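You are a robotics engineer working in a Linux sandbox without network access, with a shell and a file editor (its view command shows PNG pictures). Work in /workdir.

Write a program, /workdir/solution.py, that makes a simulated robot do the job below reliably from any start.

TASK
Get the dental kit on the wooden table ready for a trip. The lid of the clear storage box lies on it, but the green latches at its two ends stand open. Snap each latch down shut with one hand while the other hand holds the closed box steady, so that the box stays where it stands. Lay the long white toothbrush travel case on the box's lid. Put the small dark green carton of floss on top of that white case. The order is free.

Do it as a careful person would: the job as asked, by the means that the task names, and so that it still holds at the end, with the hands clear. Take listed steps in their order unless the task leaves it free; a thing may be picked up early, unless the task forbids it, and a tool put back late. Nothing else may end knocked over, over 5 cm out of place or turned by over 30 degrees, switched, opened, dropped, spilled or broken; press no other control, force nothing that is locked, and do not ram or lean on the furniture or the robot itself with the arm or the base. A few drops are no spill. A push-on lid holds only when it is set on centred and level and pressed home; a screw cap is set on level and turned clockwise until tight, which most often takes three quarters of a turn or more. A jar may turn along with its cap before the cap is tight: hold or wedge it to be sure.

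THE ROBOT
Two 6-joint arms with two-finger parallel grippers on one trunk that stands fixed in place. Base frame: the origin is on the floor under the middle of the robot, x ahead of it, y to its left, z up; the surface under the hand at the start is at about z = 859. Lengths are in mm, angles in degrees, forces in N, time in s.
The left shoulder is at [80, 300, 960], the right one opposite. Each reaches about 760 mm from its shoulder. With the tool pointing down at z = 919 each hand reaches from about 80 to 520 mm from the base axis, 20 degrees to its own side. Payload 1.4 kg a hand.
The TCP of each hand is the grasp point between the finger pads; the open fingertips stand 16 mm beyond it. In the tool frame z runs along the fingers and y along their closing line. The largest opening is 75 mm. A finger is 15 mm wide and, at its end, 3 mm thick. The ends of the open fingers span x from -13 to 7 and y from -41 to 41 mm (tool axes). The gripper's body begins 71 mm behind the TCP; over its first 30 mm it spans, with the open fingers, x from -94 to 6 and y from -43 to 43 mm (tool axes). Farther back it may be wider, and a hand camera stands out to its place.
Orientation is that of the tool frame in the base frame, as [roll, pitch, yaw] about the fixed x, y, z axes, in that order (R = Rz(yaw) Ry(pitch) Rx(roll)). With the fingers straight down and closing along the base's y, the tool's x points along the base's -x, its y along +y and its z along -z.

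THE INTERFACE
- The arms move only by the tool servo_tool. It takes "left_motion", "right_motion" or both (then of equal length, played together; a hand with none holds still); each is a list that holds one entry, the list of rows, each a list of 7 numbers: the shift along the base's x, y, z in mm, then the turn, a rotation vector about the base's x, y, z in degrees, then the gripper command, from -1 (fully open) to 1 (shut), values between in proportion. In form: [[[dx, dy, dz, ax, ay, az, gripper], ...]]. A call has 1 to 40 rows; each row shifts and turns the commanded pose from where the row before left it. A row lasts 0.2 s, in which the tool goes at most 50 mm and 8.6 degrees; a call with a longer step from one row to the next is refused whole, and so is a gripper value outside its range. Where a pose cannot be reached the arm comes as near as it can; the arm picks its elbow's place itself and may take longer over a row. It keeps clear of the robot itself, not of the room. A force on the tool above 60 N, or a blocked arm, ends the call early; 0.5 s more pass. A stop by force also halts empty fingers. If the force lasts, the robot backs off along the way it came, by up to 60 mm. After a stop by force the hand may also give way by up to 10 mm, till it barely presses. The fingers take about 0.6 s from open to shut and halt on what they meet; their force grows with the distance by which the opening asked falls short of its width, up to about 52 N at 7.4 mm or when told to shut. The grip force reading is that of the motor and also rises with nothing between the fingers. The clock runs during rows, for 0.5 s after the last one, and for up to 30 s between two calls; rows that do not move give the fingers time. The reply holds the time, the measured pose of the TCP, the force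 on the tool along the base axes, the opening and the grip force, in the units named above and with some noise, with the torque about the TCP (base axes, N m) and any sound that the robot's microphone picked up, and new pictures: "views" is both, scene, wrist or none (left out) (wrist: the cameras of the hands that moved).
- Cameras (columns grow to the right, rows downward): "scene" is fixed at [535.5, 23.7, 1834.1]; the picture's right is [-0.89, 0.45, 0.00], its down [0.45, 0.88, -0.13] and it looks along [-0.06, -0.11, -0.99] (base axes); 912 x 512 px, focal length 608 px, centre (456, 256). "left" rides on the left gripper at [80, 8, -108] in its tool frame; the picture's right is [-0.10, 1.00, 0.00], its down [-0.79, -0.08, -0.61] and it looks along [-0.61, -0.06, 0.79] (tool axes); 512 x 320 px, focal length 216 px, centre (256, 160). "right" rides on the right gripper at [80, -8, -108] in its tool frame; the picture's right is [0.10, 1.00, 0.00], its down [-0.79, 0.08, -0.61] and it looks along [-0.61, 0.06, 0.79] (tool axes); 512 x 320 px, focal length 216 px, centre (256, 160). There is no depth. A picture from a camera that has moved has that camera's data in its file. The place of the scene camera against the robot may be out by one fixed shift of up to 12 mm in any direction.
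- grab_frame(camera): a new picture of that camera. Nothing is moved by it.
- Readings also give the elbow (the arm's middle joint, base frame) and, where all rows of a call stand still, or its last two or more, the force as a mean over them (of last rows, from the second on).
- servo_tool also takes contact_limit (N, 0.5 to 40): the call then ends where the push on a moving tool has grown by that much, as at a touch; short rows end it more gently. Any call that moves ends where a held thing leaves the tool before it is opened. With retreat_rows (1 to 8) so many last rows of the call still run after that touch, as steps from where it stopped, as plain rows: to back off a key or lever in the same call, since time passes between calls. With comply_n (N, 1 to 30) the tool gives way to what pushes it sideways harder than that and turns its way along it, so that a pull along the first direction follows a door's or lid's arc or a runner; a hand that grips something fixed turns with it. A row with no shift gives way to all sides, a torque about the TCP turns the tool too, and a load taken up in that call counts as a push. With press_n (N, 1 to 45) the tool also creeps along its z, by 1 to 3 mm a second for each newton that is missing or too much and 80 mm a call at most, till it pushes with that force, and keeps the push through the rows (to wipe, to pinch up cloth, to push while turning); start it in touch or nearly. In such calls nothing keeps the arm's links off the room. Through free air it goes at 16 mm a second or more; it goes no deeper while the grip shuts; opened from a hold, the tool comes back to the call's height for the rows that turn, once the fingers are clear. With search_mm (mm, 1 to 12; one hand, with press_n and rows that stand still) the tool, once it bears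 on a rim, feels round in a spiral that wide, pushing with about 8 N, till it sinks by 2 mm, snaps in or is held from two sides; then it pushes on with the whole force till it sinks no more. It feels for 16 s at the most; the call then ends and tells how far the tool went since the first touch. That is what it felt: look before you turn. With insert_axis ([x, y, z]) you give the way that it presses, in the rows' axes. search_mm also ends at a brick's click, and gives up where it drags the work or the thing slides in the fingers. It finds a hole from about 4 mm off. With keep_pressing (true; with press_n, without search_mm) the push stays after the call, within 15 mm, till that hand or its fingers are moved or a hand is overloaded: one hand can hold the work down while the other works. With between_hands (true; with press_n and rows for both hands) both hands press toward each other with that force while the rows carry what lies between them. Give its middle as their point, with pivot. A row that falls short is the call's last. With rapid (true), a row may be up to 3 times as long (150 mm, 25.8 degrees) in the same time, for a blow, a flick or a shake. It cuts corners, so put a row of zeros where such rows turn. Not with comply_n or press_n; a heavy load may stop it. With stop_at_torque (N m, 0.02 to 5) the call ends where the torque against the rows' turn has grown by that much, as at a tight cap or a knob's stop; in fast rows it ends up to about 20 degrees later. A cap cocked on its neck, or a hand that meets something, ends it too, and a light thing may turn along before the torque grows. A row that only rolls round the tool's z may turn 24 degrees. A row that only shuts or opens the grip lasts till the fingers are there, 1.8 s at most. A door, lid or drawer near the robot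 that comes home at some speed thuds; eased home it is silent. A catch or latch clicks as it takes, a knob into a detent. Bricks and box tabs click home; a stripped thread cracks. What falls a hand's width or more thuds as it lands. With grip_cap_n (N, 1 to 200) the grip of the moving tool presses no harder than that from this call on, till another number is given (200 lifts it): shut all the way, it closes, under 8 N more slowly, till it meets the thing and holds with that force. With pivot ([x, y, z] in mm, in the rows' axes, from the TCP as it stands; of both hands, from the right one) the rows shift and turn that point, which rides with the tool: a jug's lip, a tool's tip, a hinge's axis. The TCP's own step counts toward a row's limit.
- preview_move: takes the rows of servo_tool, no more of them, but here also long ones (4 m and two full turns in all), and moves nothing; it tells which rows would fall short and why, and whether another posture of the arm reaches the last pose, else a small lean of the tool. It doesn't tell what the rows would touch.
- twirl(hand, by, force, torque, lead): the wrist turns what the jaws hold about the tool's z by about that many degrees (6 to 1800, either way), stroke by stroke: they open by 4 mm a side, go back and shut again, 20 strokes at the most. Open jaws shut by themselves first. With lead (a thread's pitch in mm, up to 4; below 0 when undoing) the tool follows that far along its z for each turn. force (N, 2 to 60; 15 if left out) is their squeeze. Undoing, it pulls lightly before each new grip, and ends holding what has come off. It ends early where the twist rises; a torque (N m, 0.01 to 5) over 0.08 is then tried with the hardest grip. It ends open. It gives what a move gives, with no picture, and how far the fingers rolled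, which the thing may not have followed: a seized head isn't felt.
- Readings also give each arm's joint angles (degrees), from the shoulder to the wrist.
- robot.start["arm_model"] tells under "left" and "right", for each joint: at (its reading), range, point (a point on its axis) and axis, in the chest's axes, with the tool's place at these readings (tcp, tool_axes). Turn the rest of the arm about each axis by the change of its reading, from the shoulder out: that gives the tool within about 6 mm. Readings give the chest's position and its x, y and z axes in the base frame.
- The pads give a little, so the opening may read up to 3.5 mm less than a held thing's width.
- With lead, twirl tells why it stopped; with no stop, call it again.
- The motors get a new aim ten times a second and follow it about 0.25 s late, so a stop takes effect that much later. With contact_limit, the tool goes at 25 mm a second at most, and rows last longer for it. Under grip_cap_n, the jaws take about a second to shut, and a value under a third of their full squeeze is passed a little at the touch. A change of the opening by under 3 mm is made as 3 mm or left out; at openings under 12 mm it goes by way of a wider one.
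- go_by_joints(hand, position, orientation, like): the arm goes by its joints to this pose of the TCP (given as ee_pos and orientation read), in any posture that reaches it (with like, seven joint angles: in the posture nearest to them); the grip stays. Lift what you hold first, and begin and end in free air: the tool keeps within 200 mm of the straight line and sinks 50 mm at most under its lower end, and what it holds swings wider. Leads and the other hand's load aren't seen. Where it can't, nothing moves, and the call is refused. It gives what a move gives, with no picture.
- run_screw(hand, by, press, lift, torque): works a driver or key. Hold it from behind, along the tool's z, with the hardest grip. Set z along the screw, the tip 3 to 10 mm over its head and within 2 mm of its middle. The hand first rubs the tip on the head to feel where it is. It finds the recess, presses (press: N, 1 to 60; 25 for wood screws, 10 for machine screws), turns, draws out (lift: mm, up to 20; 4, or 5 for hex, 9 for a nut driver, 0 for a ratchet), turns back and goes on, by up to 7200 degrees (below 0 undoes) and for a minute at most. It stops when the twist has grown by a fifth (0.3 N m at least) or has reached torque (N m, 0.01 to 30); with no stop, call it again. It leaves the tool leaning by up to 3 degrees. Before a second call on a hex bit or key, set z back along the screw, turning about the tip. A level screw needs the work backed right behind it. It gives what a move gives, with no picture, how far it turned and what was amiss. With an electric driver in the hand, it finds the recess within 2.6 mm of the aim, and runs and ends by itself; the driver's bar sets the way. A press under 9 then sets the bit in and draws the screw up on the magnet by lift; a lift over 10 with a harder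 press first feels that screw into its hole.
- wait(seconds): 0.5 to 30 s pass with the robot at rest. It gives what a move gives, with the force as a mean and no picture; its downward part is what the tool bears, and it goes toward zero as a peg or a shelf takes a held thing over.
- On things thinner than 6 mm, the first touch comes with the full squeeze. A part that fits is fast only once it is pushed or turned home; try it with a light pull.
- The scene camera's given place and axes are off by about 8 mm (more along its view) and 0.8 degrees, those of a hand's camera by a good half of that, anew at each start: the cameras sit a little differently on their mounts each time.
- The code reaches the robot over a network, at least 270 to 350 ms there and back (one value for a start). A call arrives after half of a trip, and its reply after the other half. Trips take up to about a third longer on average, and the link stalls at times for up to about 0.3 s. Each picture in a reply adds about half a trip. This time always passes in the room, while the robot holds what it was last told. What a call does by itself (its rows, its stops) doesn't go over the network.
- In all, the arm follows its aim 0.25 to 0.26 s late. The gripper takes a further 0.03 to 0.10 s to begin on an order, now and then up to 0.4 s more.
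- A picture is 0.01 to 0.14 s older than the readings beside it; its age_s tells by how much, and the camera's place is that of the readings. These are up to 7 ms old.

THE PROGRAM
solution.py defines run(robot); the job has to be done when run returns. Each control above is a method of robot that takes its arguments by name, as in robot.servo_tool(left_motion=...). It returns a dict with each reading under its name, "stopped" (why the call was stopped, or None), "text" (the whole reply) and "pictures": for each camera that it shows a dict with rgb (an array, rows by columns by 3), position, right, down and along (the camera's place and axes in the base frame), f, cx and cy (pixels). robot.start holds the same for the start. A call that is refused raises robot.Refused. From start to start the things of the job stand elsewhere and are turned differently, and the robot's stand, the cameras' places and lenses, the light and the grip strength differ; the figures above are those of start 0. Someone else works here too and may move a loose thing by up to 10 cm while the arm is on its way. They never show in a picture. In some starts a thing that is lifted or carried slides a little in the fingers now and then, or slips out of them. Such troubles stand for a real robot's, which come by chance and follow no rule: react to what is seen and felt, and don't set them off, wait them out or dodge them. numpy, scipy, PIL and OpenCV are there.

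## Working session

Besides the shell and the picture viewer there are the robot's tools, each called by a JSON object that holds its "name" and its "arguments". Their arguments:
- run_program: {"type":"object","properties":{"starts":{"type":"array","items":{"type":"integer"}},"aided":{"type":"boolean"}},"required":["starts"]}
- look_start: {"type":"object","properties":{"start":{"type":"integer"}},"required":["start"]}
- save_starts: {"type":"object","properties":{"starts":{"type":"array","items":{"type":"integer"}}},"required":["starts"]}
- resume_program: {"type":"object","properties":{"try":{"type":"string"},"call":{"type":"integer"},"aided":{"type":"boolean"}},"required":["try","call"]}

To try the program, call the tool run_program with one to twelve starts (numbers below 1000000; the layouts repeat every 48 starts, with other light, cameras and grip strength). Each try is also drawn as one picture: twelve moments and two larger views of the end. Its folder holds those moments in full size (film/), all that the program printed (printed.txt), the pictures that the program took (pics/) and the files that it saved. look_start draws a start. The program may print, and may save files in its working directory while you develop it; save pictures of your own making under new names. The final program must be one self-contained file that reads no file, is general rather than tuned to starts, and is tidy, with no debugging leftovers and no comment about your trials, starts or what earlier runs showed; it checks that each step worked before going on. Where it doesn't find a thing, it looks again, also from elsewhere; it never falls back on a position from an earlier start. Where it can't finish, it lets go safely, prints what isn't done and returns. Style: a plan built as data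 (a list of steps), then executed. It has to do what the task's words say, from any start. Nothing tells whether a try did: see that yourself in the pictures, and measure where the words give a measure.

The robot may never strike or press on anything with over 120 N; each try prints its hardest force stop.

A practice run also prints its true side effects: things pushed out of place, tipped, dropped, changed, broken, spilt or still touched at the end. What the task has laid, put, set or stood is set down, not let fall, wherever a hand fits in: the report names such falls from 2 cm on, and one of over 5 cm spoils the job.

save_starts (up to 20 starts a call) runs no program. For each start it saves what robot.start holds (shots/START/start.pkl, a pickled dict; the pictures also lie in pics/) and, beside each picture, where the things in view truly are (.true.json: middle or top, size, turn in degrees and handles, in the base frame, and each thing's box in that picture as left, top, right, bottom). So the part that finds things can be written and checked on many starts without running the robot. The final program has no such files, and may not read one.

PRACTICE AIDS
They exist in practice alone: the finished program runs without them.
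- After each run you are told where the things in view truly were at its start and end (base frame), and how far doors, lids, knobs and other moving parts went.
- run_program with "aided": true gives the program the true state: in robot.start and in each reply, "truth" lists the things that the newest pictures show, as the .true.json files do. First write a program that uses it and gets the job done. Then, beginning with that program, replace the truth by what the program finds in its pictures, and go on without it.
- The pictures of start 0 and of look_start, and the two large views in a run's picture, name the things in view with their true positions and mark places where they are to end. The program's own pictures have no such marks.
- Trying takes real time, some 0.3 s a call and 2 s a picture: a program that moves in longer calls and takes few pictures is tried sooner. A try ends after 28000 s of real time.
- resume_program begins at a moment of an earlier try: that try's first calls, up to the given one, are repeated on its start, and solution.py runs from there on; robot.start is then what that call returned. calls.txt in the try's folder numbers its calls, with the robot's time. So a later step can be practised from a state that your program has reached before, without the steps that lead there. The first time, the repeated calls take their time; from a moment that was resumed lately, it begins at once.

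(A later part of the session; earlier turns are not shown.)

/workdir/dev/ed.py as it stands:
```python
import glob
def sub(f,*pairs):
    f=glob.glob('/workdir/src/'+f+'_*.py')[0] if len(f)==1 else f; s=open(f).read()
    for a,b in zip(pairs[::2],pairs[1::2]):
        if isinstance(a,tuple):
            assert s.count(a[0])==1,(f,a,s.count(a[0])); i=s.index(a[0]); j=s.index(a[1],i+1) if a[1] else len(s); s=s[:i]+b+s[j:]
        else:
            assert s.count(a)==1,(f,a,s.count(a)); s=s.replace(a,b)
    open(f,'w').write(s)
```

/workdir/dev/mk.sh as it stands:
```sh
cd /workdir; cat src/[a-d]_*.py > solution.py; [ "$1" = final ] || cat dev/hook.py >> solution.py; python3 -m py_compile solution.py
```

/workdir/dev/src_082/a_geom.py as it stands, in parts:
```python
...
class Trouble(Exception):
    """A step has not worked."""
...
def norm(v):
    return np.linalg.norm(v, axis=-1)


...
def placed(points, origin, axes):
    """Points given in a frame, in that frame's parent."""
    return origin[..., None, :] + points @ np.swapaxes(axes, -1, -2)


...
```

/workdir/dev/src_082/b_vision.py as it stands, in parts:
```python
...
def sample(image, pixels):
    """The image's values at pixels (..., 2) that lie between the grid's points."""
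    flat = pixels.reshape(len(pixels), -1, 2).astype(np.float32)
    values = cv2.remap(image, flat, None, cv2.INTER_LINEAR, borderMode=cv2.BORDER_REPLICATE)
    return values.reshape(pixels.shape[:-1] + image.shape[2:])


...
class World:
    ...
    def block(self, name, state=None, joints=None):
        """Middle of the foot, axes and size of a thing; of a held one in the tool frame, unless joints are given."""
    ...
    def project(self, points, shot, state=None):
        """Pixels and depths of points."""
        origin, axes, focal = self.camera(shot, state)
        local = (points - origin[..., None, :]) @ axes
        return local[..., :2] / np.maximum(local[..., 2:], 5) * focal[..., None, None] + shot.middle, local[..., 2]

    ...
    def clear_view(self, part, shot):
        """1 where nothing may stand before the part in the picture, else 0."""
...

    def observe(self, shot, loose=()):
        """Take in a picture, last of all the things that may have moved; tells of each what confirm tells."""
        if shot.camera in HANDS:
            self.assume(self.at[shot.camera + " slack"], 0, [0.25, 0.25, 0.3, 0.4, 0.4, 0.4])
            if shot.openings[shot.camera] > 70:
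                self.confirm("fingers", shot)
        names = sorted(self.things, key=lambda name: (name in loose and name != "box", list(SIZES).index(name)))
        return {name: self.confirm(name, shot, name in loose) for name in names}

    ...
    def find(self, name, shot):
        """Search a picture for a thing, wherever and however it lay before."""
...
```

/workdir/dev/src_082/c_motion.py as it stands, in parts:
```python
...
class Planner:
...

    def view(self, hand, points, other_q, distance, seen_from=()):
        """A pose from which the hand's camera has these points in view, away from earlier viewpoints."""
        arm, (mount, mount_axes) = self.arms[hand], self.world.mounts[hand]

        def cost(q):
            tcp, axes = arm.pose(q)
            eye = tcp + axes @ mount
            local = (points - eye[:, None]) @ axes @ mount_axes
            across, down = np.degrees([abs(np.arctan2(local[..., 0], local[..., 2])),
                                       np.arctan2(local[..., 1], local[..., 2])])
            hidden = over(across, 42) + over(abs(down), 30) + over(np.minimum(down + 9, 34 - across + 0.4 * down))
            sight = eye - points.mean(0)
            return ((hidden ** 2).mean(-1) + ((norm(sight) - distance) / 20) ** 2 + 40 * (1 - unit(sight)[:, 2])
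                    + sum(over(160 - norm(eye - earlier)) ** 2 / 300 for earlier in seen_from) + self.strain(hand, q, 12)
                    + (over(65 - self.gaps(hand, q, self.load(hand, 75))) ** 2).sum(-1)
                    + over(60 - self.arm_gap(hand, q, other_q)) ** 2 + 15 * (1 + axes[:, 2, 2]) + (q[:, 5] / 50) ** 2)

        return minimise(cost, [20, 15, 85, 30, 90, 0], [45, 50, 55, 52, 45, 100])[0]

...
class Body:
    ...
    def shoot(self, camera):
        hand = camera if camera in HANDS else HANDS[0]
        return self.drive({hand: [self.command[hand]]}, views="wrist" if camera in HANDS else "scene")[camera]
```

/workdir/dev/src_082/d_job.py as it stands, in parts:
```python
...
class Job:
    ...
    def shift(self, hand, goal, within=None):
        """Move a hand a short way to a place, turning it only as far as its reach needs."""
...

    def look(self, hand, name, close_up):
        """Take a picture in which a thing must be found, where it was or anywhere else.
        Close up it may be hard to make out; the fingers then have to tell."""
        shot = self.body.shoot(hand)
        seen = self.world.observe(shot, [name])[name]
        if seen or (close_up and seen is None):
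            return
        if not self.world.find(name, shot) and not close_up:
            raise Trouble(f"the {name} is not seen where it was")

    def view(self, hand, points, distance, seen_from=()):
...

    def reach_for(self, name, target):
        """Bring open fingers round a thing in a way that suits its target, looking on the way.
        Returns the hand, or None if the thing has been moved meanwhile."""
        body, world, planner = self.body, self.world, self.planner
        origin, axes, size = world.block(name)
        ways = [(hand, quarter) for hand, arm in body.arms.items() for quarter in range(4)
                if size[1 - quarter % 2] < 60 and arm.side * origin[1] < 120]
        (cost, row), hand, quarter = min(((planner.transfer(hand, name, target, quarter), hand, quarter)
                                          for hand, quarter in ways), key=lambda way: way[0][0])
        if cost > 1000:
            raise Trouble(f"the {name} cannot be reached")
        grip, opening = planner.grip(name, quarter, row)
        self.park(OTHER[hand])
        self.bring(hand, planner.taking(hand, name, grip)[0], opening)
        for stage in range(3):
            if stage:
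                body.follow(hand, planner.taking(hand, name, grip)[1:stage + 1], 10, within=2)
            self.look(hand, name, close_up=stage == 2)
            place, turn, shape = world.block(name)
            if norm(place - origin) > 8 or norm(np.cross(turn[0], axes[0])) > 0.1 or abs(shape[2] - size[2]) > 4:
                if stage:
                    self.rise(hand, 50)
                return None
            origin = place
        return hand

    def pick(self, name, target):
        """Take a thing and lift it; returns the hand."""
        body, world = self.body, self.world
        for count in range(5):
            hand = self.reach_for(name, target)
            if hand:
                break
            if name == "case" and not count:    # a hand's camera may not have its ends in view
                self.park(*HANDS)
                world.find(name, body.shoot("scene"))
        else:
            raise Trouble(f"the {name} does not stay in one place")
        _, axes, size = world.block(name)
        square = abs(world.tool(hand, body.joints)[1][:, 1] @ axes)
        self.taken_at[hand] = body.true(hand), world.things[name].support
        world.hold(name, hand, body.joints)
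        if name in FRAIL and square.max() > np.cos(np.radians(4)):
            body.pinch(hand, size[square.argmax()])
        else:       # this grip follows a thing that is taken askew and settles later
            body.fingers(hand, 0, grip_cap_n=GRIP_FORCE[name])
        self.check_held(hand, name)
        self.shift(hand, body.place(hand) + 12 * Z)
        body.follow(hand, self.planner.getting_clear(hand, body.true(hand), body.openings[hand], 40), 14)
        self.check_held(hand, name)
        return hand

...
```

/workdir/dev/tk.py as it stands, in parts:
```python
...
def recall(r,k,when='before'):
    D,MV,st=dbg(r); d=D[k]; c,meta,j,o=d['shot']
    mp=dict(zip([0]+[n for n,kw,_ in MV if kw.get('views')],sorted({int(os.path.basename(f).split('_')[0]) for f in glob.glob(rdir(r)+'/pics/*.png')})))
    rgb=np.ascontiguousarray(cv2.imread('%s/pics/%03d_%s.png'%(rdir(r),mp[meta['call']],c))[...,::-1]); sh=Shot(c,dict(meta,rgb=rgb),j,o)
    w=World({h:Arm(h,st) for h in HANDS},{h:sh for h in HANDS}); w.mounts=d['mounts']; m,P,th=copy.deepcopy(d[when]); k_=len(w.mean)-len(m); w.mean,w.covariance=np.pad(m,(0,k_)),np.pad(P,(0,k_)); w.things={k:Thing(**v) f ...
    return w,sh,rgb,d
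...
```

```bash
cd /workdir/dev; python3 - <<'E'
from ed import sub
sub('b','''    def observe(self, shot, loose=()):''','''    def fills_its_length(self, name, shot):
        """Whether a thing's colour reaches both its believed ends; its sides fit even after a lengthwise shift."""
        origin, axes, size = self.block(name)
        pixels = self.project(placed(size * (np.outer([-0.38, 0.38], Y) + Z), origin, axes), shot)[0][:, None]
        return not any((sample(shot.likeness[name], pixels) < 0.3) & (sample(self.clear_view(name, shot), pixels) > 0.9))

    def observe(self, shot, loose=()):''')
sub('d',('    def look(self, hand, name, close_up):','    def view(self, hand, points'),'''    def look(self, hand, name, close_up):
        """Take a picture in which a thing must be found, where it was or anywhere else.
        Close up it may be hard to make out; the fingers then have to tell."""
        shot = self.body.shoot(hand)
        seen = self.world.observe(shot, [name])[name]
        if not (seen or (close_up and seen is None) or self.world.find(name, shot) or close_up):
            raise Trouble(f"the {name} is not seen where it was")
        return shot

''',
'def reach_for(self, name, target):','def reach_for(self, name, target, mind_its_ends):',
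'''            self.look(hand, name, close_up=stage == 2)
            place, turn, shape = world.block(name)
            if norm(place - origin) > 8 or norm(np.cross(turn[0], axes[0])) > 0.1 or abs(shape[2] - size[2]) > 4:
''','''            shot = self.look(hand, name, close_up=stage == 2)
            place, turn, shape = world.block(name)
            moved = norm(place - origin) > 8 or norm(np.cross(turn[0], axes[0])) > 0.1 or abs(shape[2] - size[2]) > 4
            if moved or (mind_its_ends and not world.fills_its_length(name, shot)):
''',
'''            hand = self.reach_for(name, target)
            if hand:
                break
            if name == "case" and not count:    # a hand's camera may not have its ends in view
''','''            mind_its_ends = name == "case" and not count
            hand = self.reach_for(name, target, mind_its_ends)
            if hand:
                break
            if mind_its_ends:       # only the scene camera has both of them well in view
''')
E
cd ..; sh dev/mk.sh; awk 'length>124' src/*.py; cd dev; python3 - <<'E'
from tk import *
for r,k in (('063:146',18),('070:174',18),('070:194',19),('079:244',20),('081:270',20),('069:172',18),('083:280',20)):
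    w,sh,rgb,_=recall(r,k,'after'); print(r,w.fills_its_length('case',sh))
E
time python3 mock.py 3 2>&1 | tail -5
```

```text
063:146 False
070:174 False
070:194 False
079:244 True
081:270 True
069:172 False
083:280 True
== 3
  | [0.0, 0.0] | ('box', array([4., 4.])) | ('case', array([0., 0.])) |  | t235 cpu46
real	0m45.887s
user	0m45.512s
sys	0m0.394s
```

{"name": "run_program", "arguments": {"starts": [146,174,194,1008,1009,1010,1011,1012,1013,1014,1015,1016], "aided": true}}

```text
start 146: the program ran to its end; ended at 306 s after 122 calls; force stops 0; side effects: none; picture: runs/084_start146/film.png
truly, at the start (base frame, mm): clear storage box middle [549.0, 41.0, 905.0], turned 175.0 degrees; clear box front latch middle [565.0, 182.0, 952.0], turned to 90.0 degrees (shut 0.0, open 90.0); clear box back latch middle [542.0, -100.0, 952.0], turned to 90.0 degrees (shut 0.0, open 90.0); toothbrush travel case middle [627.0, -166.0, 887.0], turned -108.0 degrees; clear box lid middle [549.0, 41.0, 946.0], turned 175.0 degrees; mint floss pack middle [486.0, 274.0, 879.0], turned 0.0 degrees; whitening strips box middle [540.0, 112.0, 889.0], turned 175.0 degrees; throat lozenges pack middle [648.0, 264.0, 891.0], turned 179.0 degrees; toothbrush middle [578.0, 27.0, 912.0], turned 175.0 degrees; floss picks box middle [546.0, 1.0, 889.0], turned 175.0 degrees; guest towel middle [632.0, -474.0, 870.0], its own corners [[378.0, -313.0, 871.0], [367.0, -604.0, 873.0], [868.0, -627.0, 871.0], [879.0, -335.0, 871.0]], 100% lying open; cotton scarf middle [649.0, 575.0, 870.0], its own corners [[399.0, 833.0, 871.0], [397.0, 337.0, 872.0], [897.0, 321.0, 871.0], [898.0, 818.0, 871.0]], 100% lying open; rechargeable battery middle [767.0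, 130.0, 881.0], turned -95.0 degrees; rechargeable battery middle [766.0, 99.0, 881.0], turned -91.0 degrees; rechargeable battery middle [765.0, 68.0, 881.0], turned -87.0 degrees; battery dish middle [765.0, 52.0, 879.0], turned -91.0 degrees
truly, at the end (base frame, mm): clear storage box middle [550.0, 41.0, 905.0], turned 175.0 degrees; clear box front latch middle [566.0, 173.0, 933.0], turned to -0.0 degrees (shut 0.0, open 90.0); clear box back latch middle [544.0, -92.0, 933.0], turned to -0.0 degrees (shut 0.0, open 90.0); toothbrush travel case middle [546.0, 36.0, 968.0], turned -22.0 degrees; clear box lid middle [550.0, 41.0, 946.0], turned 175.0 degrees; mint floss pack middle [544.0, 32.0, 994.0], turned -67.0 degrees; guest towel middle [632.0, -474.0, 870.0], its own corners [[378.0, -313.0, 871.0], [367.0, -604.0, 873.0], [868.0, -627.0, 871.0], [879.0, -335.0, 871.0]], 100% lying open; whitening strips box middle [541.0, 112.0, 889.0], turned 175.0 degrees; throat lozenges pack middle [648.0, 264.0, 891.0], turned 179.0 degrees
truly, parts that move: clear box front latch turns from 0 (shut) to 90 (open) degrees: 90 at the start, -0 to 90 on the way, -0 at the end; clear box back latch turns from 0 (shut) to 90 (open) degrees: 90 at the start, -0 to 90 on the way, -0 at the end; battery tester button slides from 0 (shut) to 2 (open) mm: -0 at the start, -0 to -0 on the way, -0 at the end

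start 174: the program ran to its end; ended at 305 s after 122 calls; force stops 0; side effects: none; picture: runs/084_start174/film.png
truly, at the start (base frame, mm): clear storage box middle [490.0, 71.0, 900.0], turned -129.0 degrees; clear box front latch middle [382.0, 163.0, 947.0], turned to 90.0 degrees (shut 0.0, open 90.0); clear box back latch middle [603.0, -13.0, 947.0], turned to 90.0 degrees (shut 0.0, open 90.0); toothbrush travel case middle [601.0, -187.0, 881.0], turned -117.0 degrees; clear box lid middle [490.0, 71.0, 940.0], turned -129.0 degrees; mint floss pack middle [507.0, 263.0, 874.0], turned 146.0 degrees; whitening strips box middle [426.0, 103.0, 884.0], turned -129.0 degrees; toothbrush middle [518.0, 87.0, 907.0], turned -129.0 degrees; floss picks box middle [521.0, 46.0, 884.0], turned -129.0 degrees; guest towel middle [618.0, -470.0, 865.0], its own corners [[367.0, -303.0, 865.0], [350.0, -594.0, 868.0], [851.0, -628.0, 865.0], [868.0, -337.0, 866.0]], 100% lying open; throat lozenges pack middle [698.0, 266.0, 886.0], turned 178.0 degrees; battery tester button middle [762.0, -189.0, 885.0], slid to -0.0 (shut 0.0, open 2.0); cotton scarf middle [659.0, 578.0, 865.0], its own corners [[415.0, 842.0, 865.0], [402.0, 346.0, 867.0], [901.0, 319.0, 865.0], [914.0, 815.0, 866.0]], 100% lying open; battery tester middle [779.0, -177.0, 876.0], turned -100.0 degrees; rechargeable battery middle [766.0, 131.0, 875.0], turned -96.0 degrees; rechargeable battery middle [765.0, 100.0, 875.0], turned -92.0 degrees
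truly, at the end (base frame, mm): clear storage box middle [492.0, 71.0, 900.0], turned -128.0 degrees; clear box front latch middle [390.0, 158.0, 928.0], turned to -0.0 degrees (shut 0.0, open 90.0); clear box back latch middle [599.0, -8.0, 928.0], turned to -0.0 degrees (shut 0.0, open 90.0); toothbrush travel case middle [489.0, 69.0, 963.0], turned -98.0 degrees; clear box lid middle [492.0, 71.0, 940.0], turned -128.0 degrees; mint floss pack middle [485.0, 69.0, 989.0], turned 165.0 degrees; whitening strips box middle [427.0, 103.0, 884.0], turned -128.0 degrees; guest towel middle [618.0, -470.0, 865.0], its own corners [[367.0, -303.0, 865.0], [350.0, -594.0, 868.0], [851.0, -628.0, 865.0], [868.0, -337.0, 866.0]], 100% lying open; toothbrush middle [520.0, 87.0, 907.0], turned -128.0 degrees
truly, parts that move: clear box front latch turns from 0 (shut) to 90 (open) degrees: 90 at the start, 0 to 90 on the way, -0 at the end; clear box back latch turns from 0 (shut) to 90 (open) degrees: 90 at the start, -0 to 90 on the way, -0 at the end; battery tester button slides from 0 (shut) to 2 (open) mm: -0 at the start, -0 to -0 on the way, -0 at the end

start 194: the program ran to its end; ended at 311 s after 120 calls; force stops 0; side effects: none; picture: runs/084_start194/film.png
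truly, at the start (base frame, mm): clear storage box middle [549.0, 41.0, 905.0], turned 175.0 degrees; clear box front latch middle [565.0, 182.0, 952.0], turned to 90.0 degrees (shut 0.0, open 90.0); clear box back latch middle [542.0, -100.0, 952.0], turned to 90.0 degrees (shut 0.0, open 90.0); toothbrush travel case middle [627.0, -166.0, 887.0], turned -108.0 degrees; clear box lid middle [549.0, 41.0, 946.0], turned 175.0 degrees; mint floss pack middle [486.0, 274.0, 879.0], turned 0.0 degrees; whitening strips box middle [540.0, 112.0, 889.0], turned 175.0 degrees; throat lozenges pack middle [648.0, 264.0, 891.0], turned 179.0 degrees; toothbrush middle [578.0, 27.0, 912.0], turned 175.0 degrees; floss picks box middle [546.0, 1.0, 889.0], turned 175.0 degrees; guest towel middle [632.0, -474.0, 870.0], its own corners [[378.0, -313.0, 871.0], [367.0, -604.0, 873.0], [868.0, -627.0, 871.0], [879.0, -335.0, 871.0]], 100% lying open; cotton scarf middle [649.0, 575.0, 870.0], its own corners [[399.0, 833.0, 871.0], [397.0, 336.0, 871.0], [897.0, 321.0, 871.0], [898.0, 818.0, 871.0]], 100% lying open; rechargeable battery middle [767.0, 130.0, 881.0], turned -95.0 degrees; rechargeable battery middle [766.0, 99.0, 881.0], turned -91.0 degrees; rechargeable battery middle [765.0, 68.0, 881.0], turned -87.0 degrees; battery dish middle [765.0, 52.0, 879.0], turned -91.0 degrees
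truly, at the end (base frame, mm): clear storage box middle [550.0, 41.0, 905.0], turned 175.0 degrees; clear box front latch middle [565.0, 173.0, 933.0], turned to -0.0 degrees (shut 0.0, open 90.0); clear box back latch middle [544.0, -92.0, 933.0], turned to -0.0 degrees (shut 0.0, open 90.0); toothbrush travel case middle [533.0, 28.0, 968.0], turned -49.0 degrees; clear box lid middle [550.0, 41.0, 946.0], turned 175.0 degrees; mint floss pack middle [529.0, 30.0, 994.0], turned 5.0 degrees; guest towel middle [632.0, -474.0, 870.0], its own corners [[378.0, -313.0, 871.0], [367.0, -604.0, 873.0], [868.0, -627.0, 871.0], [879.0, -335.0, 871.0]], 100% lying open; whitening strips box middle [540.0, 112.0, 889.0], turned 175.0 degrees; throat lozenges pack middle [648.0, 264.0, 891.0], turned 179.0 degrees
truly, parts that move: clear box front latch turns from 0 (shut) to 90 (open) degrees: 90 at the start, -0 to 90 on the way, -0 at the end; clear box back latch turns from 0 (shut) to 90 (open) degrees: 90 at the start, -0 to 90 on the way, -0 at the end; battery tester button slides from 0 (shut) to 2 (open) mm: -0 at the start, -0 to -0 on the way, -0 at the end

start 1008: the program ran to its end; ended at 287 s after 112 calls; force stops 0; side effects: none; picture: runs/084_start1008/film.png
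truly, at the start (base frame, mm): clear storage box middle [530.0, -64.0, 894.0], turned -166.0 degrees; clear box front latch middle [501.0, 75.0, 941.0], turned to 90.0 degrees (shut 0.0, open 90.0); clear box back latch middle [568.0, -200.0, 941.0], turned to 90.0 degrees (shut 0.0, open 90.0); toothbrush travel case middle [553.0, -347.0, 875.0], turned 84.0 degrees; clear box lid middle [530.0, -64.0, 935.0], turned -166.0 degrees; mint floss pack middle [471.0, 200.0, 868.0], turned -138.0 degrees; floss picks box middle [539.0, -103.0, 878.0], turned -166.0 degrees; toothbrush middle [562.0, -69.0, 901.0], turned -166.0 degrees; throat lozenges pack middle [620.0, 112.0, 878.0], turned 173.0 degrees; whitening strips box middle [499.0, 0.0, 878.0], turned -166.0 degrees; guest towel middle [588.0, -559.0, 859.0], its own corners [[351.0, -373.0, 860.0], [311.0, -662.0, 862.0], [808.0, -734.0, 860.0], [848.0, -445.0, 860.0]], 100% lying open; battery tester button middle [753.0, -289.0, 879.0], slid to -0.0 (shut 0.0, open 2.0); cotton scarf middle [708.0, 484.0, 859.0], its own corners [[485.0, 765.0, 860.0], [434.0, 271.0, 861.0], [929.0, 207.0, 860.0], [980.0, 701.0, 860.0]], 100% lying open; battery tester middle [771.0, -279.0, 870.0], turned -105.0 degrees; rechargeable battery middle [763.0, -125.0, 870.0], turned -93.0 degrees; rechargeable battery middle [767.0, -94.0, 870.0], turned -97.0 degrees
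truly, at the end (base frame, mm): clear storage box middle [530.0, -64.0, 894.0], turned -166.0 degrees; clear box front latch middle [504.0, 66.0, 922.0], turned to -0.0 degrees (shut 0.0, open 90.0); clear box back latch middle [566.0, -192.0, 922.0], turned to -0.0 degrees (shut 0.0, open 90.0); toothbrush travel case middle [521.0, -62.0, 956.0], turned 179.0 degrees; clear box lid middle [530.0, -64.0, 935.0], turned -166.0 degrees; mint floss pack middle [519.0, -61.0, 981.0], turned 114.0 degrees; guest towel middle [588.0, -559.0, 859.0], its own corners [[351.0, -373.0, 860.0], [311.0, -662.0, 862.0], [808.0, -734.0, 860.0], [848.0, -445.0, 860.0]], 100% lying open; floss picks box middle [539.0, -103.0, 878.0], turned -166.0 degrees
truly, parts that move: clear box front latch turns from 0 (shut) to 90 (open) degrees: 90 at the start, -0 to 90 on the way, -0 at the end; clear box back latch turns from 0 (shut) to 90 (open) degrees: 90 at the start, -0 to 90 on the way, -0 at the end; battery tester button slides from 0 (shut) to 2 (open) mm: -0 at the start, -0 to -0 on the way, -0 at the end

start 1009: the program ran to its end; ended at 300 s after 115 calls; force stops 0; side effects: none; picture: runs/084_start1009/film.png
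truly, at the start (base frame, mm): clear storage box middle [603.0, 62.0, 893.0], turned -175.0 degrees; clear box front latch middle [596.0, 203.0, 940.0], turned to 90.0 degrees (shut 0.0, open 90.0); clear box back latch middle [621.0, -79.0, 940.0], turned to 90.0 degrees (shut 0.0, open 90.0); toothbrush travel case middle [713.0, -183.0, 874.0], turned -14.0 degrees; clear box lid middle [603.0, 62.0, 934.0], turned -175.0 degrees; mint floss pack middle [448.0, 179.0, 867.0], turned -176.0 degrees; whitening strips box middle [582.0, 130.0, 877.0], turned -175.0 degrees; throat lozenges pack middle [654.0, 277.0, 879.0], turned -175.0 degrees; guest towel middle [699.0, -460.0, 859.0], its own corners [[429.0, -327.0, 859.0], [450.0, -618.0, 861.0], [951.0, -587.0, 859.0], [930.0, -296.0, 860.0]], 100% lying open; toothbrush middle [634.0, 53.0, 901.0], turned -175.0 degrees; floss picks box middle [607.0, 22.0, 877.0], turned -175.0 degrees; cotton scarf middle [604.0, 585.0, 858.0], its own corners [[328.0, 815.0, 859.0], [379.0, 321.0, 860.0], [877.0, 359.0, 859.0], [826.0, 853.0, 859.0]], 100% lying open; rechargeable battery middle [769.0, 155.0, 869.0], turned -89.0 degrees; rechargeable battery middle [771.0, 124.0, 869.0], turned -85.0 degrees; battery tester button middle [806.0, -162.0, 878.0], slid to -0.0 (shut 0.0, open 2.0); rechargeable battery middle [774.0, 93.0, 869.0], turned -81.0 degrees
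truly, at the end (base frame, mm): clear storage box middle [604.0, 63.0, 893.0], turned -175.0 degrees; clear box front latch middle [597.0, 196.0, 921.0], turned to -0.0 degrees (shut 0.0, open 90.0); clear box back latch middle [620.0, -70.0, 921.0], turned to -0.0 degrees (shut 0.0, open 90.0); toothbrush travel case middle [601.0, 70.0, 955.0], turned -8.0 degrees; clear box lid middle [604.0, 63.0, 934.0], turned -175.0 degrees; mint floss pack middle [600.0, 72.0, 981.0], turned 137.0 degrees; cotton scarf middle [604.0, 585.0, 858.0], its own corners [[328.0, 815.0, 859.0], [379.0, 321.0, 860.0], [877.0, 359.0, 859.0], [826.0, 853.0, 859.0]], 100% lying open; throat lozenges pack middle [654.0, 277.0, 879.0], turned -175.0 degrees
truly, parts that move: clear box front latch turns from 0 (shut) to 90 (open) degrees: 90 at the start, -0 to 90 on the way, -0 at the end; clear box back latch turns from 0 (shut) to 90 (open) degrees: 90 at the start, -0 to 90 on the way, -0 at the end; battery tester button slides from 0 (shut) to 2 (open) mm: -0 at the start, -0 to -0 on the way, -0 at the end; steam iron heat dial turns from 0 (shut) to 270 (open) degrees: 0 at the start, 0 to 0 on the way, 0 at the end

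start 1010: the program ran to its end; ended at 362 s after 150 calls; force stops 0; side effects: none; picture: runs/084_start1010/film.png
truly, at the start (base frame, mm): clear storage box middle [549.0, 41.0, 905.0], turned 175.0 degrees; clear box front latch middle [565.0, 182.0, 952.0], turned to 90.0 degrees (shut 0.0, open 90.0); clear box back latch middle [542.0, -100.0, 952.0], turned to 90.0 degrees (shut 0.0, open 90.0); toothbrush travel case middle [627.0, -166.0, 887.0], turned -108.0 degrees; clear box lid middle [549.0, 41.0, 946.0], turned 175.0 degrees; mint floss pack middle [486.0, 274.0, 879.0], turned 0.0 degrees; whitening strips box middle [540.0, 112.0, 889.0], turned 175.0 degrees; throat lozenges pack middle [648.0, 264.0, 891.0], turned 179.0 degrees; toothbrush middle [578.0, 27.0, 912.0], turned 175.0 degrees; floss picks box middle [546.0, 1.0, 889.0], turned 175.0 degrees; guest towel middle [632.0, -474.0, 870.0], its own corners [[378.0, -313.0, 871.0], [367.0, -604.0, 873.0], [868.0, -627.0, 871.0], [879.0, -335.0, 871.0]], 100% lying open; cotton scarf middle [649.0, 575.0, 870.0], its own corners [[399.0, 833.0, 871.0], [397.0, 337.0, 872.0], [897.0, 321.0, 871.0], [898.0, 818.0, 871.0]], 100% lying open; rechargeable battery middle [767.0, 130.0, 881.0], turned -95.0 degrees; rechargeable battery middle [766.0, 99.0, 881.0], turned -91.0 degrees; rechargeable battery middle [765.0, 68.0, 881.0], turned -87.0 degrees; battery dish middle [765.0, 52.0, 879.0], turned -91.0 degrees
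truly, at the end (base frame, mm): clear storage box middle [550.0, 41.0, 905.0], turned 175.0 degrees; clear box front latch middle [565.0, 173.0, 933.0], turned to -0.0 degrees (shut 0.0, open 90.0); clear box back latch middle [544.0, -92.0, 933.0], turned to -0.0 degrees (shut 0.0, open 90.0); toothbrush travel case middle [549.0, 40.0, 968.0], turned -21.0 degrees; clear box lid middle [550.0, 41.0, 946.0], turned 175.0 degrees; mint floss pack middle [544.0, 40.0, 994.0], turned -66.0 degrees; guest towel middle [632.0, -474.0, 870.0], its own corners [[378.0, -313.0, 871.0], [367.0, -604.0, 873.0], [868.0, -627.0, 871.0], [879.0, -335.0, 871.0]], 100% lying open; whitening strips box middle [540.0, 112.0, 889.0], turned 175.0 degrees; throat lozenges pack middle [648.0, 264.0, 891.0], turned 179.0 degrees
truly, parts that move: clear box front latch turns from 0 (shut) to 90 (open) degrees: 90 at the start, -0 to 90 on the way, -0 at the end; clear box back latch turns from 0 (shut) to 90 (open) degrees: 90 at the start, -0 to 90 on the way, -0 at the end; battery tester button slides from 0 (shut) to 2 (open) mm: -0 at the start, -0 to -0 on the way, -0 at the end

start 1011: the program ran to its end; ended at 349 s after 139 calls; force stops 0; side effects: none; picture: runs/084_start1011/film.png
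truly, at the start (base frame, mm): clear storage box middle [566.0, 60.0, 896.0], turned 139.0 degrees; clear box front latch middle [663.0, 164.0, 943.0], turned to 90.0 degrees (shut 0.0, open 90.0); clear box back latch middle [477.0, -50.0, 943.0], turned to 90.0 degrees (shut 0.0, open 90.0); toothbrush travel case middle [469.0, -220.0, 878.0], turned -133.0 degrees; clear box lid middle [566.0, 60.0, 937.0], turned 139.0 degrees; mint floss pack middle [501.0, 273.0, 870.0], turned -23.0 degrees; throat lozenges pack middle [601.0, 239.0, 882.0], turned 175.0 degrees; whitening strips box middle [601.0, 123.0, 880.0], turned 139.0 degrees; guest towel middle [628.0, -505.0, 861.0], its own corners [[385.0, -327.0, 862.0], [355.0, -617.0, 864.0], [854.0, -673.0, 862.0], [884.0, -383.0, 862.0]], 100% lying open; floss picks box middle [540.0, 30.0, 880.0], turned 139.0 degrees; toothbrush middle [581.0, 31.0, 903.0], turned 139.0 degrees; battery tester button middle [784.0, -230.0, 881.0], slid to -0.0 (shut 0.0, open 2.0); cotton scarf middle [715.0, 541.0, 861.0], its own corners [[483.0, 815.0, 862.0], [448.0, 319.0, 863.0], [945.0, 271.0, 862.0], [980.0, 766.0, 862.0]], 100% lying open; battery tester middle [802.0, -219.0, 872.0], turned -103.0 degrees
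truly, at the end (base frame, mm): clear storage box middle [567.0, 60.0, 896.0], turned 140.0 degrees; clear box front latch middle [657.0, 158.0, 924.0], turned to -0.0 degrees (shut 0.0, open 90.0); clear box back latch middle [485.0, -45.0, 924.0], turned to -0.0 degrees (shut 0.0, open 90.0); toothbrush travel case middle [565.0, 58.0, 959.0], turned -43.0 degrees; clear box lid middle [567.0, 60.0, 937.0], turned 140.0 degrees; mint floss pack middle [569.0, 60.0, 986.0], turned 10.0 degrees; throat lozenges pack middle [601.0, 239.0, 882.0], turned 175.0 degrees; guest towel middle [628.0, -505.0, 861.0], its own corners [[385.0, -327.0, 862.0], [355.0, -617.0, 864.0], [854.0, -673.0, 862.0], [884.0, -383.0, 862.0]], 100% lying open
truly, parts that move: clear box front latch turns from 0 (shut) to 90 (open) degrees: 90 at the start, -0 to 90 on the way, -0 at the end; clear box back latch turns from 0 (shut) to 90 (open) degrees: 90 at the start, -0 to 90 on the way, -0 at the end; battery tester button slides from 0 (shut) to 2 (open) mm: -0 at the start, -0 to -0 on the way, -0 at the end

start 1012: the program ran to its end; ended at 337 s after 139 calls; force stops 0; side effects: green pack tipped; picture: runs/084_start1012/film.png
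truly, at the start (base frame, mm): clear storage box middle [552.0, 52.0, 901.0], turned 163.0 degrees; clear box front latch middle [599.0, 186.0, 948.0], turned to 90.0 degrees (shut 0.0, open 90.0); clear box back latch middle [515.0, -84.0, 948.0], turned to 90.0 degrees (shut 0.0, open 90.0); toothbrush travel case middle [491.0, -228.0, 882.0], turned 13.0 degrees; clear box lid middle [552.0, 52.0, 942.0], turned 163.0 degrees; mint floss pack middle [405.0, 143.0, 875.0], turned -23.0 degrees; throat lozenges pack middle [556.0, 235.0, 887.0], turned 176.0 degrees; whitening strips box middle [559.0, 123.0, 885.0], turned 163.0 degrees; guest towel middle [598.0, -509.0, 867.0], its own corners [[353.0, -333.0, 867.0], [326.0, -623.0, 869.0], [825.0, -674.0, 867.0], [853.0, -384.0, 868.0]], 100% lying open; floss picks box middle [540.0, 14.0, 885.0], turned 163.0 degrees; toothbrush middle [577.0, 32.0, 909.0], turned 163.0 degrees; cotton scarf middle [674.0, 538.0, 867.0], its own corners [[439.0, 810.0, 867.0], [410.0, 314.0, 868.0], [907.0, 271.0, 867.0], [937.0, 766.0, 867.0]], 100% lying open; battery tester middle [769.0, -221.0, 877.0], turned -102.0 degrees; rechargeable battery middle [766.0, 87.0, 877.0], turned -98.0 degrees; rechargeable battery middle [764.0, 56.0, 877.0], turned -94.0 degrees; rechargeable battery middle [757.0, -36.0, 877.0], turned -94.0 degrees
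truly, at the end (base frame, mm): clear storage box middle [553.0, 52.0, 901.0], turned 163.0 degrees; clear box front latch middle [598.0, 177.0, 929.0], turned to -0.0 degrees (shut 0.0, open 90.0); clear box back latch middle [518.0, -77.0, 929.0], turned to -0.0 degrees (shut 0.0, open 90.0); toothbrush travel case middle [540.0, 44.0, 964.0], turned 137.0 degrees; clear box lid middle [553.0, 52.0, 942.0], turned 163.0 degrees; mint floss pack middle [541.0, 43.0, 995.0], turned 11.0 degrees; throat lozenges pack middle [556.0, 235.0, 887.0], turned 176.0 degrees; guest towel middle [598.0, -509.0, 867.0], its own corners [[353.0, -333.0, 867.0], [326.0, -623.0, 869.0], [825.0, -674.0, 867.0], [853.0, -384.0, 868.0]], 100% lying open; whitening strips box middle [560.0, 123.0, 885.0], turned 163.0 degrees
truly, parts that move: clear box front latch turns from 0 (shut) to 90 (open) degrees: 90 at the start, -0 to 90 on the way, -0 at the end; clear box back latch turns from 0 (shut) to 90 (open) degrees: 90 at the start, -0 to 90 on the way, -0 at the end; battery tester button slides from 0 (shut) to 2 (open) mm: -0 at the start, -0 to -0 on the way, -0 at the end

start 1013: the program ran to its end; ended at 311 s after 119 calls; force stops 0; side effects: none; picture: runs/084_start1013/film.png
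truly, at the start (base frame, mm): clear storage box middle [494.0, -52.0, 902.0], turned -168.0 degrees; clear box front latch middle [469.0, 88.0, 949.0], turned to 90.0 degrees (shut 0.0, open 90.0); clear box back latch middle [529.0, -189.0, 949.0], turned to 90.0 degrees (shut 0.0, open 90.0); toothbrush travel case middle [451.0, -313.0, 883.0], turned 97.0 degrees; clear box lid middle [494.0, -52.0, 943.0], turned -168.0 degrees; mint floss pack middle [424.0, 200.0, 876.0], turned 107.0 degrees; throat lozenges pack middle [493.0, 174.0, 888.0], turned -178.0 degrees; floss picks box middle [502.0, -91.0, 886.0], turned -168.0 degrees; toothbrush middle [526.0, -57.0, 910.0], turned -168.0 degrees; whitening strips box middle [465.0, 14.0, 886.0], turned -168.0 degrees; cotton scarf middle [580.0, 488.0, 868.0], its own corners [[317.0, 732.0, 868.0], [342.0, 236.0, 869.0], [842.0, 249.0, 868.0], [816.0, 745.0, 868.0]], 100% lying open; guest towel middle [621.0, -560.0, 868.0], its own corners [[358.0, -413.0, 868.0], [364.0, -704.0, 870.0], [866.0, -699.0, 868.0], [861.0, -408.0, 869.0]], 100% lying open; battery tester button middle [743.0, -268.0, 887.0], slid to -0.0 (shut 0.0, open 2.0)
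truly, at the end (base frame, mm): clear storage box middle [493.0, -51.0, 902.0], turned -168.0 degrees; clear box front latch middle [470.0, 80.0, 930.0], turned to -0.0 degrees (shut 0.0, open 90.0); clear box back latch middle [526.0, -180.0, 930.0], turned to -0.0 degrees (shut 0.0, open 90.0); toothbrush travel case middle [491.0, -47.0, 965.0], turned 178.0 degrees; clear box lid middle [493.0, -51.0, 943.0], turned -168.0 degrees; mint floss pack middle [492.0, -43.0, 991.0], turned 84.0 degrees; throat lozenges pack middle [493.0, 174.0, 888.0], turned -178.0 degrees; cotton scarf middle [580.0, 488.0, 868.0], its own corners [[317.0, 732.0, 868.0], [342.0, 236.0, 869.0], [842.0, 249.0, 868.0], [816.0, 745.0, 868.0]], 100% lying open; floss picks box middle [501.0, -90.0, 886.0], turned -168.0 degrees; guest towel middle [621.0, -560.0, 868.0], its own corners [[358.0, -413.0, 868.0], [364.0, -704.0, 870.0], [866.0, -699.0, 868.0], [861.0, -408.0, 869.0]], 100% lying open; whitening strips box middle [464.0, 14.0, 886.0], turned -168.0 degrees; toothbrush middle [525.0, -57.0, 910.0], turned -168.0 degrees
truly, parts that move: clear box front latch turns from 0 (shut) to 90 (open) degrees: 90 at the start, -0 to 90 on the way, -0 at the end; clear box back latch turns from 0 (shut) to 90 (open) degrees: 90 at the start, -0 to 90 on the way, -0 at the end; battery tester button slides from 0 (shut) to 2 (open) mm: -0 at the start, -0 to -0 on the way, -0 at the end

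start 1014: the program ran to its end; ended at 362 s after 138 calls; force stops 0; side effects: none; picture: runs/084_start1014/film.png
truly, at the start (base frame, mm): clear storage box middle [572.0, -86.0, 886.0], turned 139.0 degrees; clear box front latch middle [669.0, 17.0, 933.0], turned to 90.0 degrees (shut 0.0, open 90.0); clear box back latch middle [483.0, -197.0, 933.0], turned to 90.0 degrees (shut 0.0, open 90.0); toothbrush travel case middle [619.0, -279.0, 867.0], turned -86.0 degrees; clear box lid middle [572.0, -86.0, 927.0], turned 139.0 degrees; mint floss pack middle [497.0, 195.0, 860.0], turned 161.0 degrees; floss picks box middle [546.0, -117.0, 870.0], turned 139.0 degrees; toothbrush middle [587.0, -115.0, 893.0], turned 139.0 degrees; throat lozenges pack middle [640.0, 149.0, 871.0], turned -177.0 degrees; cotton scarf middle [665.0, 504.0, 851.0], its own corners [[398.0, 744.0, 852.0], [431.0, 248.0, 853.0], [930.0, 268.0, 852.0], [897.0, 764.0, 852.0]], 100% lying open; whitening strips box middle [607.0, -24.0, 870.0], turned 139.0 degrees; guest towel middle [723.0, -544.0, 851.0], its own corners [[458.0, -401.0, 852.0], [467.0, -692.0, 854.0], [969.0, -679.0, 852.0], [960.0, -388.0, 852.0]], 100% lying open; battery tester button middle [840.0, -250.0, 871.0], slid to -0.0 (shut 0.0, open 2.0)
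truly, at the end (base frame, mm): clear storage box middle [573.0, -85.0, 886.0], turned 139.0 degrees; clear box front latch middle [663.0, 13.0, 914.0], turned to -0.0 degrees (shut 0.0, open 90.0); clear box back latch middle [490.0, -189.0, 914.0], turned to -0.0 degrees (shut 0.0, open 90.0); toothbrush travel case middle [551.0, -85.0, 948.0], turned -48.0 degrees; clear box lid middle [573.0, -85.0, 927.0], turned 139.0 degrees; mint floss pack middle [544.0, -91.0, 974.0], turned 150.0 degrees; floss picks box middle [546.0, -115.0, 870.0], turned 139.0 degrees; toothbrush middle [587.0, -113.0, 893.0], turned 139.0 degrees
truly, parts that move: clear box front latch turns from 0 (shut) to 90 (open) degrees: 90 at the start, -0 to 90 on the way, -0 at the end; clear box back latch turns from 0 (shut) to 90 (open) degrees: 90 at the start, 0 to 90 on the way, -0 at the end; battery tester button slides from 0 (shut) to 2 (open) mm: -0 at the start, -0 to -0 on the way, -0 at the end

start 1015: the program ran to its end; ended at 305 s after 120 calls; force stops 0; side effects: none; picture: runs/084_start1015/film.png
truly, at the start (base frame, mm): clear storage box middle [516.0, 17.0, 900.0], turned 172.0 degrees; clear box front latch middle [542.0, 156.0, 947.0], turned to 90.0 degrees (shut 0.0, open 90.0); clear box back latch middle [501.0, -124.0, 947.0], turned to 90.0 degrees (shut 0.0, open 90.0); toothbrush travel case middle [448.0, -256.0, 882.0], turned 45.0 degrees; clear box lid middle [516.0, 17.0, 941.0], turned 172.0 degrees; mint floss pack middle [405.0, 172.0, 875.0], turned -128.0 degrees; whitening strips box middle [511.0, 88.0, 884.0], turned 172.0 degrees; throat lozenges pack middle [638.0, 176.0, 887.0], turned 174.0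 degrees; cotton scarf middle [632.0, 489.0, 866.0], its own corners [[405.0, 767.0, 866.0], [361.0, 273.0, 868.0], [858.0, 216.0, 866.0], [901.0, 710.0, 866.0]], 100% lying open; guest towel middle [527.0, -555.0, 866.0], its own corners [[287.0, -373.0, 866.0], [252.0, -662.0, 869.0], [750.0, -727.0, 866.0], [785.0, -437.0, 867.0]], 100% lying open; toothbrush middle [544.0, 1.0, 908.0], turned 172.0 degrees; floss picks box middle [510.0, -23.0, 884.0], turned 172.0 degrees; battery tester button middle [688.0, -283.0, 885.0], slid to -0.0 (shut 0.0, open 2.0); battery tester middle [707.0, -272.0, 876.0], turned -104.0 degrees; rechargeable battery middle [712.0, 36.0, 876.0], turned -100.0 degrees; rechargeable battery middle [709.0, 5.0, 876.0], turned -96.0 degrees
truly, at the end (base frame, mm): clear storage box middle [515.0, 13.0, 900.0], turned 172.0 degrees; clear box front latch middle [538.0, 144.0, 929.0], turned to -0.0 degrees (shut 0.0, open 90.0); clear box back latch middle [503.0, -119.0, 929.0], turned to -0.0 degrees (shut 0.0, open 90.0); toothbrush travel case middle [518.0, 13.0, 963.0], turned 165.0 degrees; clear box lid middle [515.0, 13.0, 941.0], turned 172.0 degrees; mint floss pack middle [519.0, 12.0, 990.0], turned 93.0 degrees; guest towel middle [527.0, -555.0, 866.0], its own corners [[287.0, -373.0, 866.0], [252.0, -662.0, 869.0], [750.0, -727.0, 866.0], [785.0, -437.0, 867.0]], 100% lying open; cotton scarf middle [632.0, 489.0, 866.0], its own corners [[405.0, 767.0, 866.0], [361.0, 273.0, 868.0], [858.0, 216.0, 866.0], [901.0, 710.0, 866.0]], 100% lying open; whitening strips box middle [510.0, 85.0, 884.0], turned 172.0 degrees
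truly, parts that move: clear box front latch turns from 0 (shut) to 90 (open) degrees: 90 at the start, -0 to 90 on the way, -0 at the end; clear box back latch turns from 0 (shut) to 90 (open) degrees: 90 at the start, -0 to 90 on the way, -0 at the end; battery tester button slides from 0 (shut) to 2 (open) mm: -0 at the start, -0 to -0 on the way, -0 at the end

start 1016: the program ran to its end; ended at 289 s after 116 calls; force stops 0; side effects: none; picture: runs/084_start1016/film.png
truly, at the start (base frame, mm): clear storage box middle [524.0, -66.0, 886.0], turned -140.0 degrees; clear box front latch middle [437.0, 46.0, 933.0], turned to 90.0 degrees (shut 0.0, open 90.0); clear box back latch middle [619.0, -171.0, 933.0], turned to 90.0 degrees (shut 0.0, open 90.0); toothbrush travel case middle [500.0, -278.0, 868.0], turned -96.0 degrees; clear box lid middle [524.0, -66.0, 927.0], turned -140.0 degrees; mint floss pack middle [450.0, 161.0, 861.0], turned -151.0 degrees; throat lozenges pack middle [628.0, 151.0, 873.0], turned 174.0 degrees; floss picks box middle [550.0, -97.0, 870.0], turned -140.0 degrees; whitening strips box middle [468.0, -22.0, 870.0], turned -140.0 degrees; toothbrush middle [555.0, -56.0, 894.0], turned -140.0 degrees; guest towel middle [600.0, -518.0, 852.0], its own corners [[362.0, -334.0, 852.0], [324.0, -623.0, 855.0], [821.0, -692.0, 852.0], [859.0, -402.0, 853.0]], 100% lying open; cotton scarf middle [714.0, 525.0, 852.0], its own corners [[489.0, 805.0, 852.0], [441.0, 311.0, 854.0], [937.0, 250.0, 852.0], [985.0, 744.0, 852.0]], 100% lying open
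truly, at the end (base frame, mm): clear storage box middle [525.0, -66.0, 886.0], turned -140.0 degrees; clear box front latch middle [444.0, 39.0, 914.0], turned to -0.0 degrees (shut 0.0, open 90.0); clear box back latch middle [614.0, -165.0, 914.0], turned to -0.0 degrees (shut 0.0, open 90.0); toothbrush travel case middle [516.0, -60.0, 949.0], turned -122.0 degrees; clear box lid middle [525.0, -66.0, 927.0], turned -140.0 degrees; mint floss pack middle [513.0, -55.0, 976.0], turned 146.0 degrees; guest towel middle [600.0, -518.0, 852.0], its own corners [[362.0, -334.0, 852.0], [324.0, -623.0, 855.0], [821.0, -692.0, 852.0], [859.0, -402.0, 853.0]], 100% lying open
truly, parts that move: clear box front latch turns from 0 (shut) to 90 (open) degrees: 90 at the start, -0 to 90 on the way, -0 at the end; clear box back latch turns from 0 (shut) to 90 (open) degrees: 90 at the start, -0 to 90 on the way, -0 at the end; battery tester button slides from 0 (shut) to 2 (open) mm: -0 at the start, -0 to -0 on the way, -0 at the end
```

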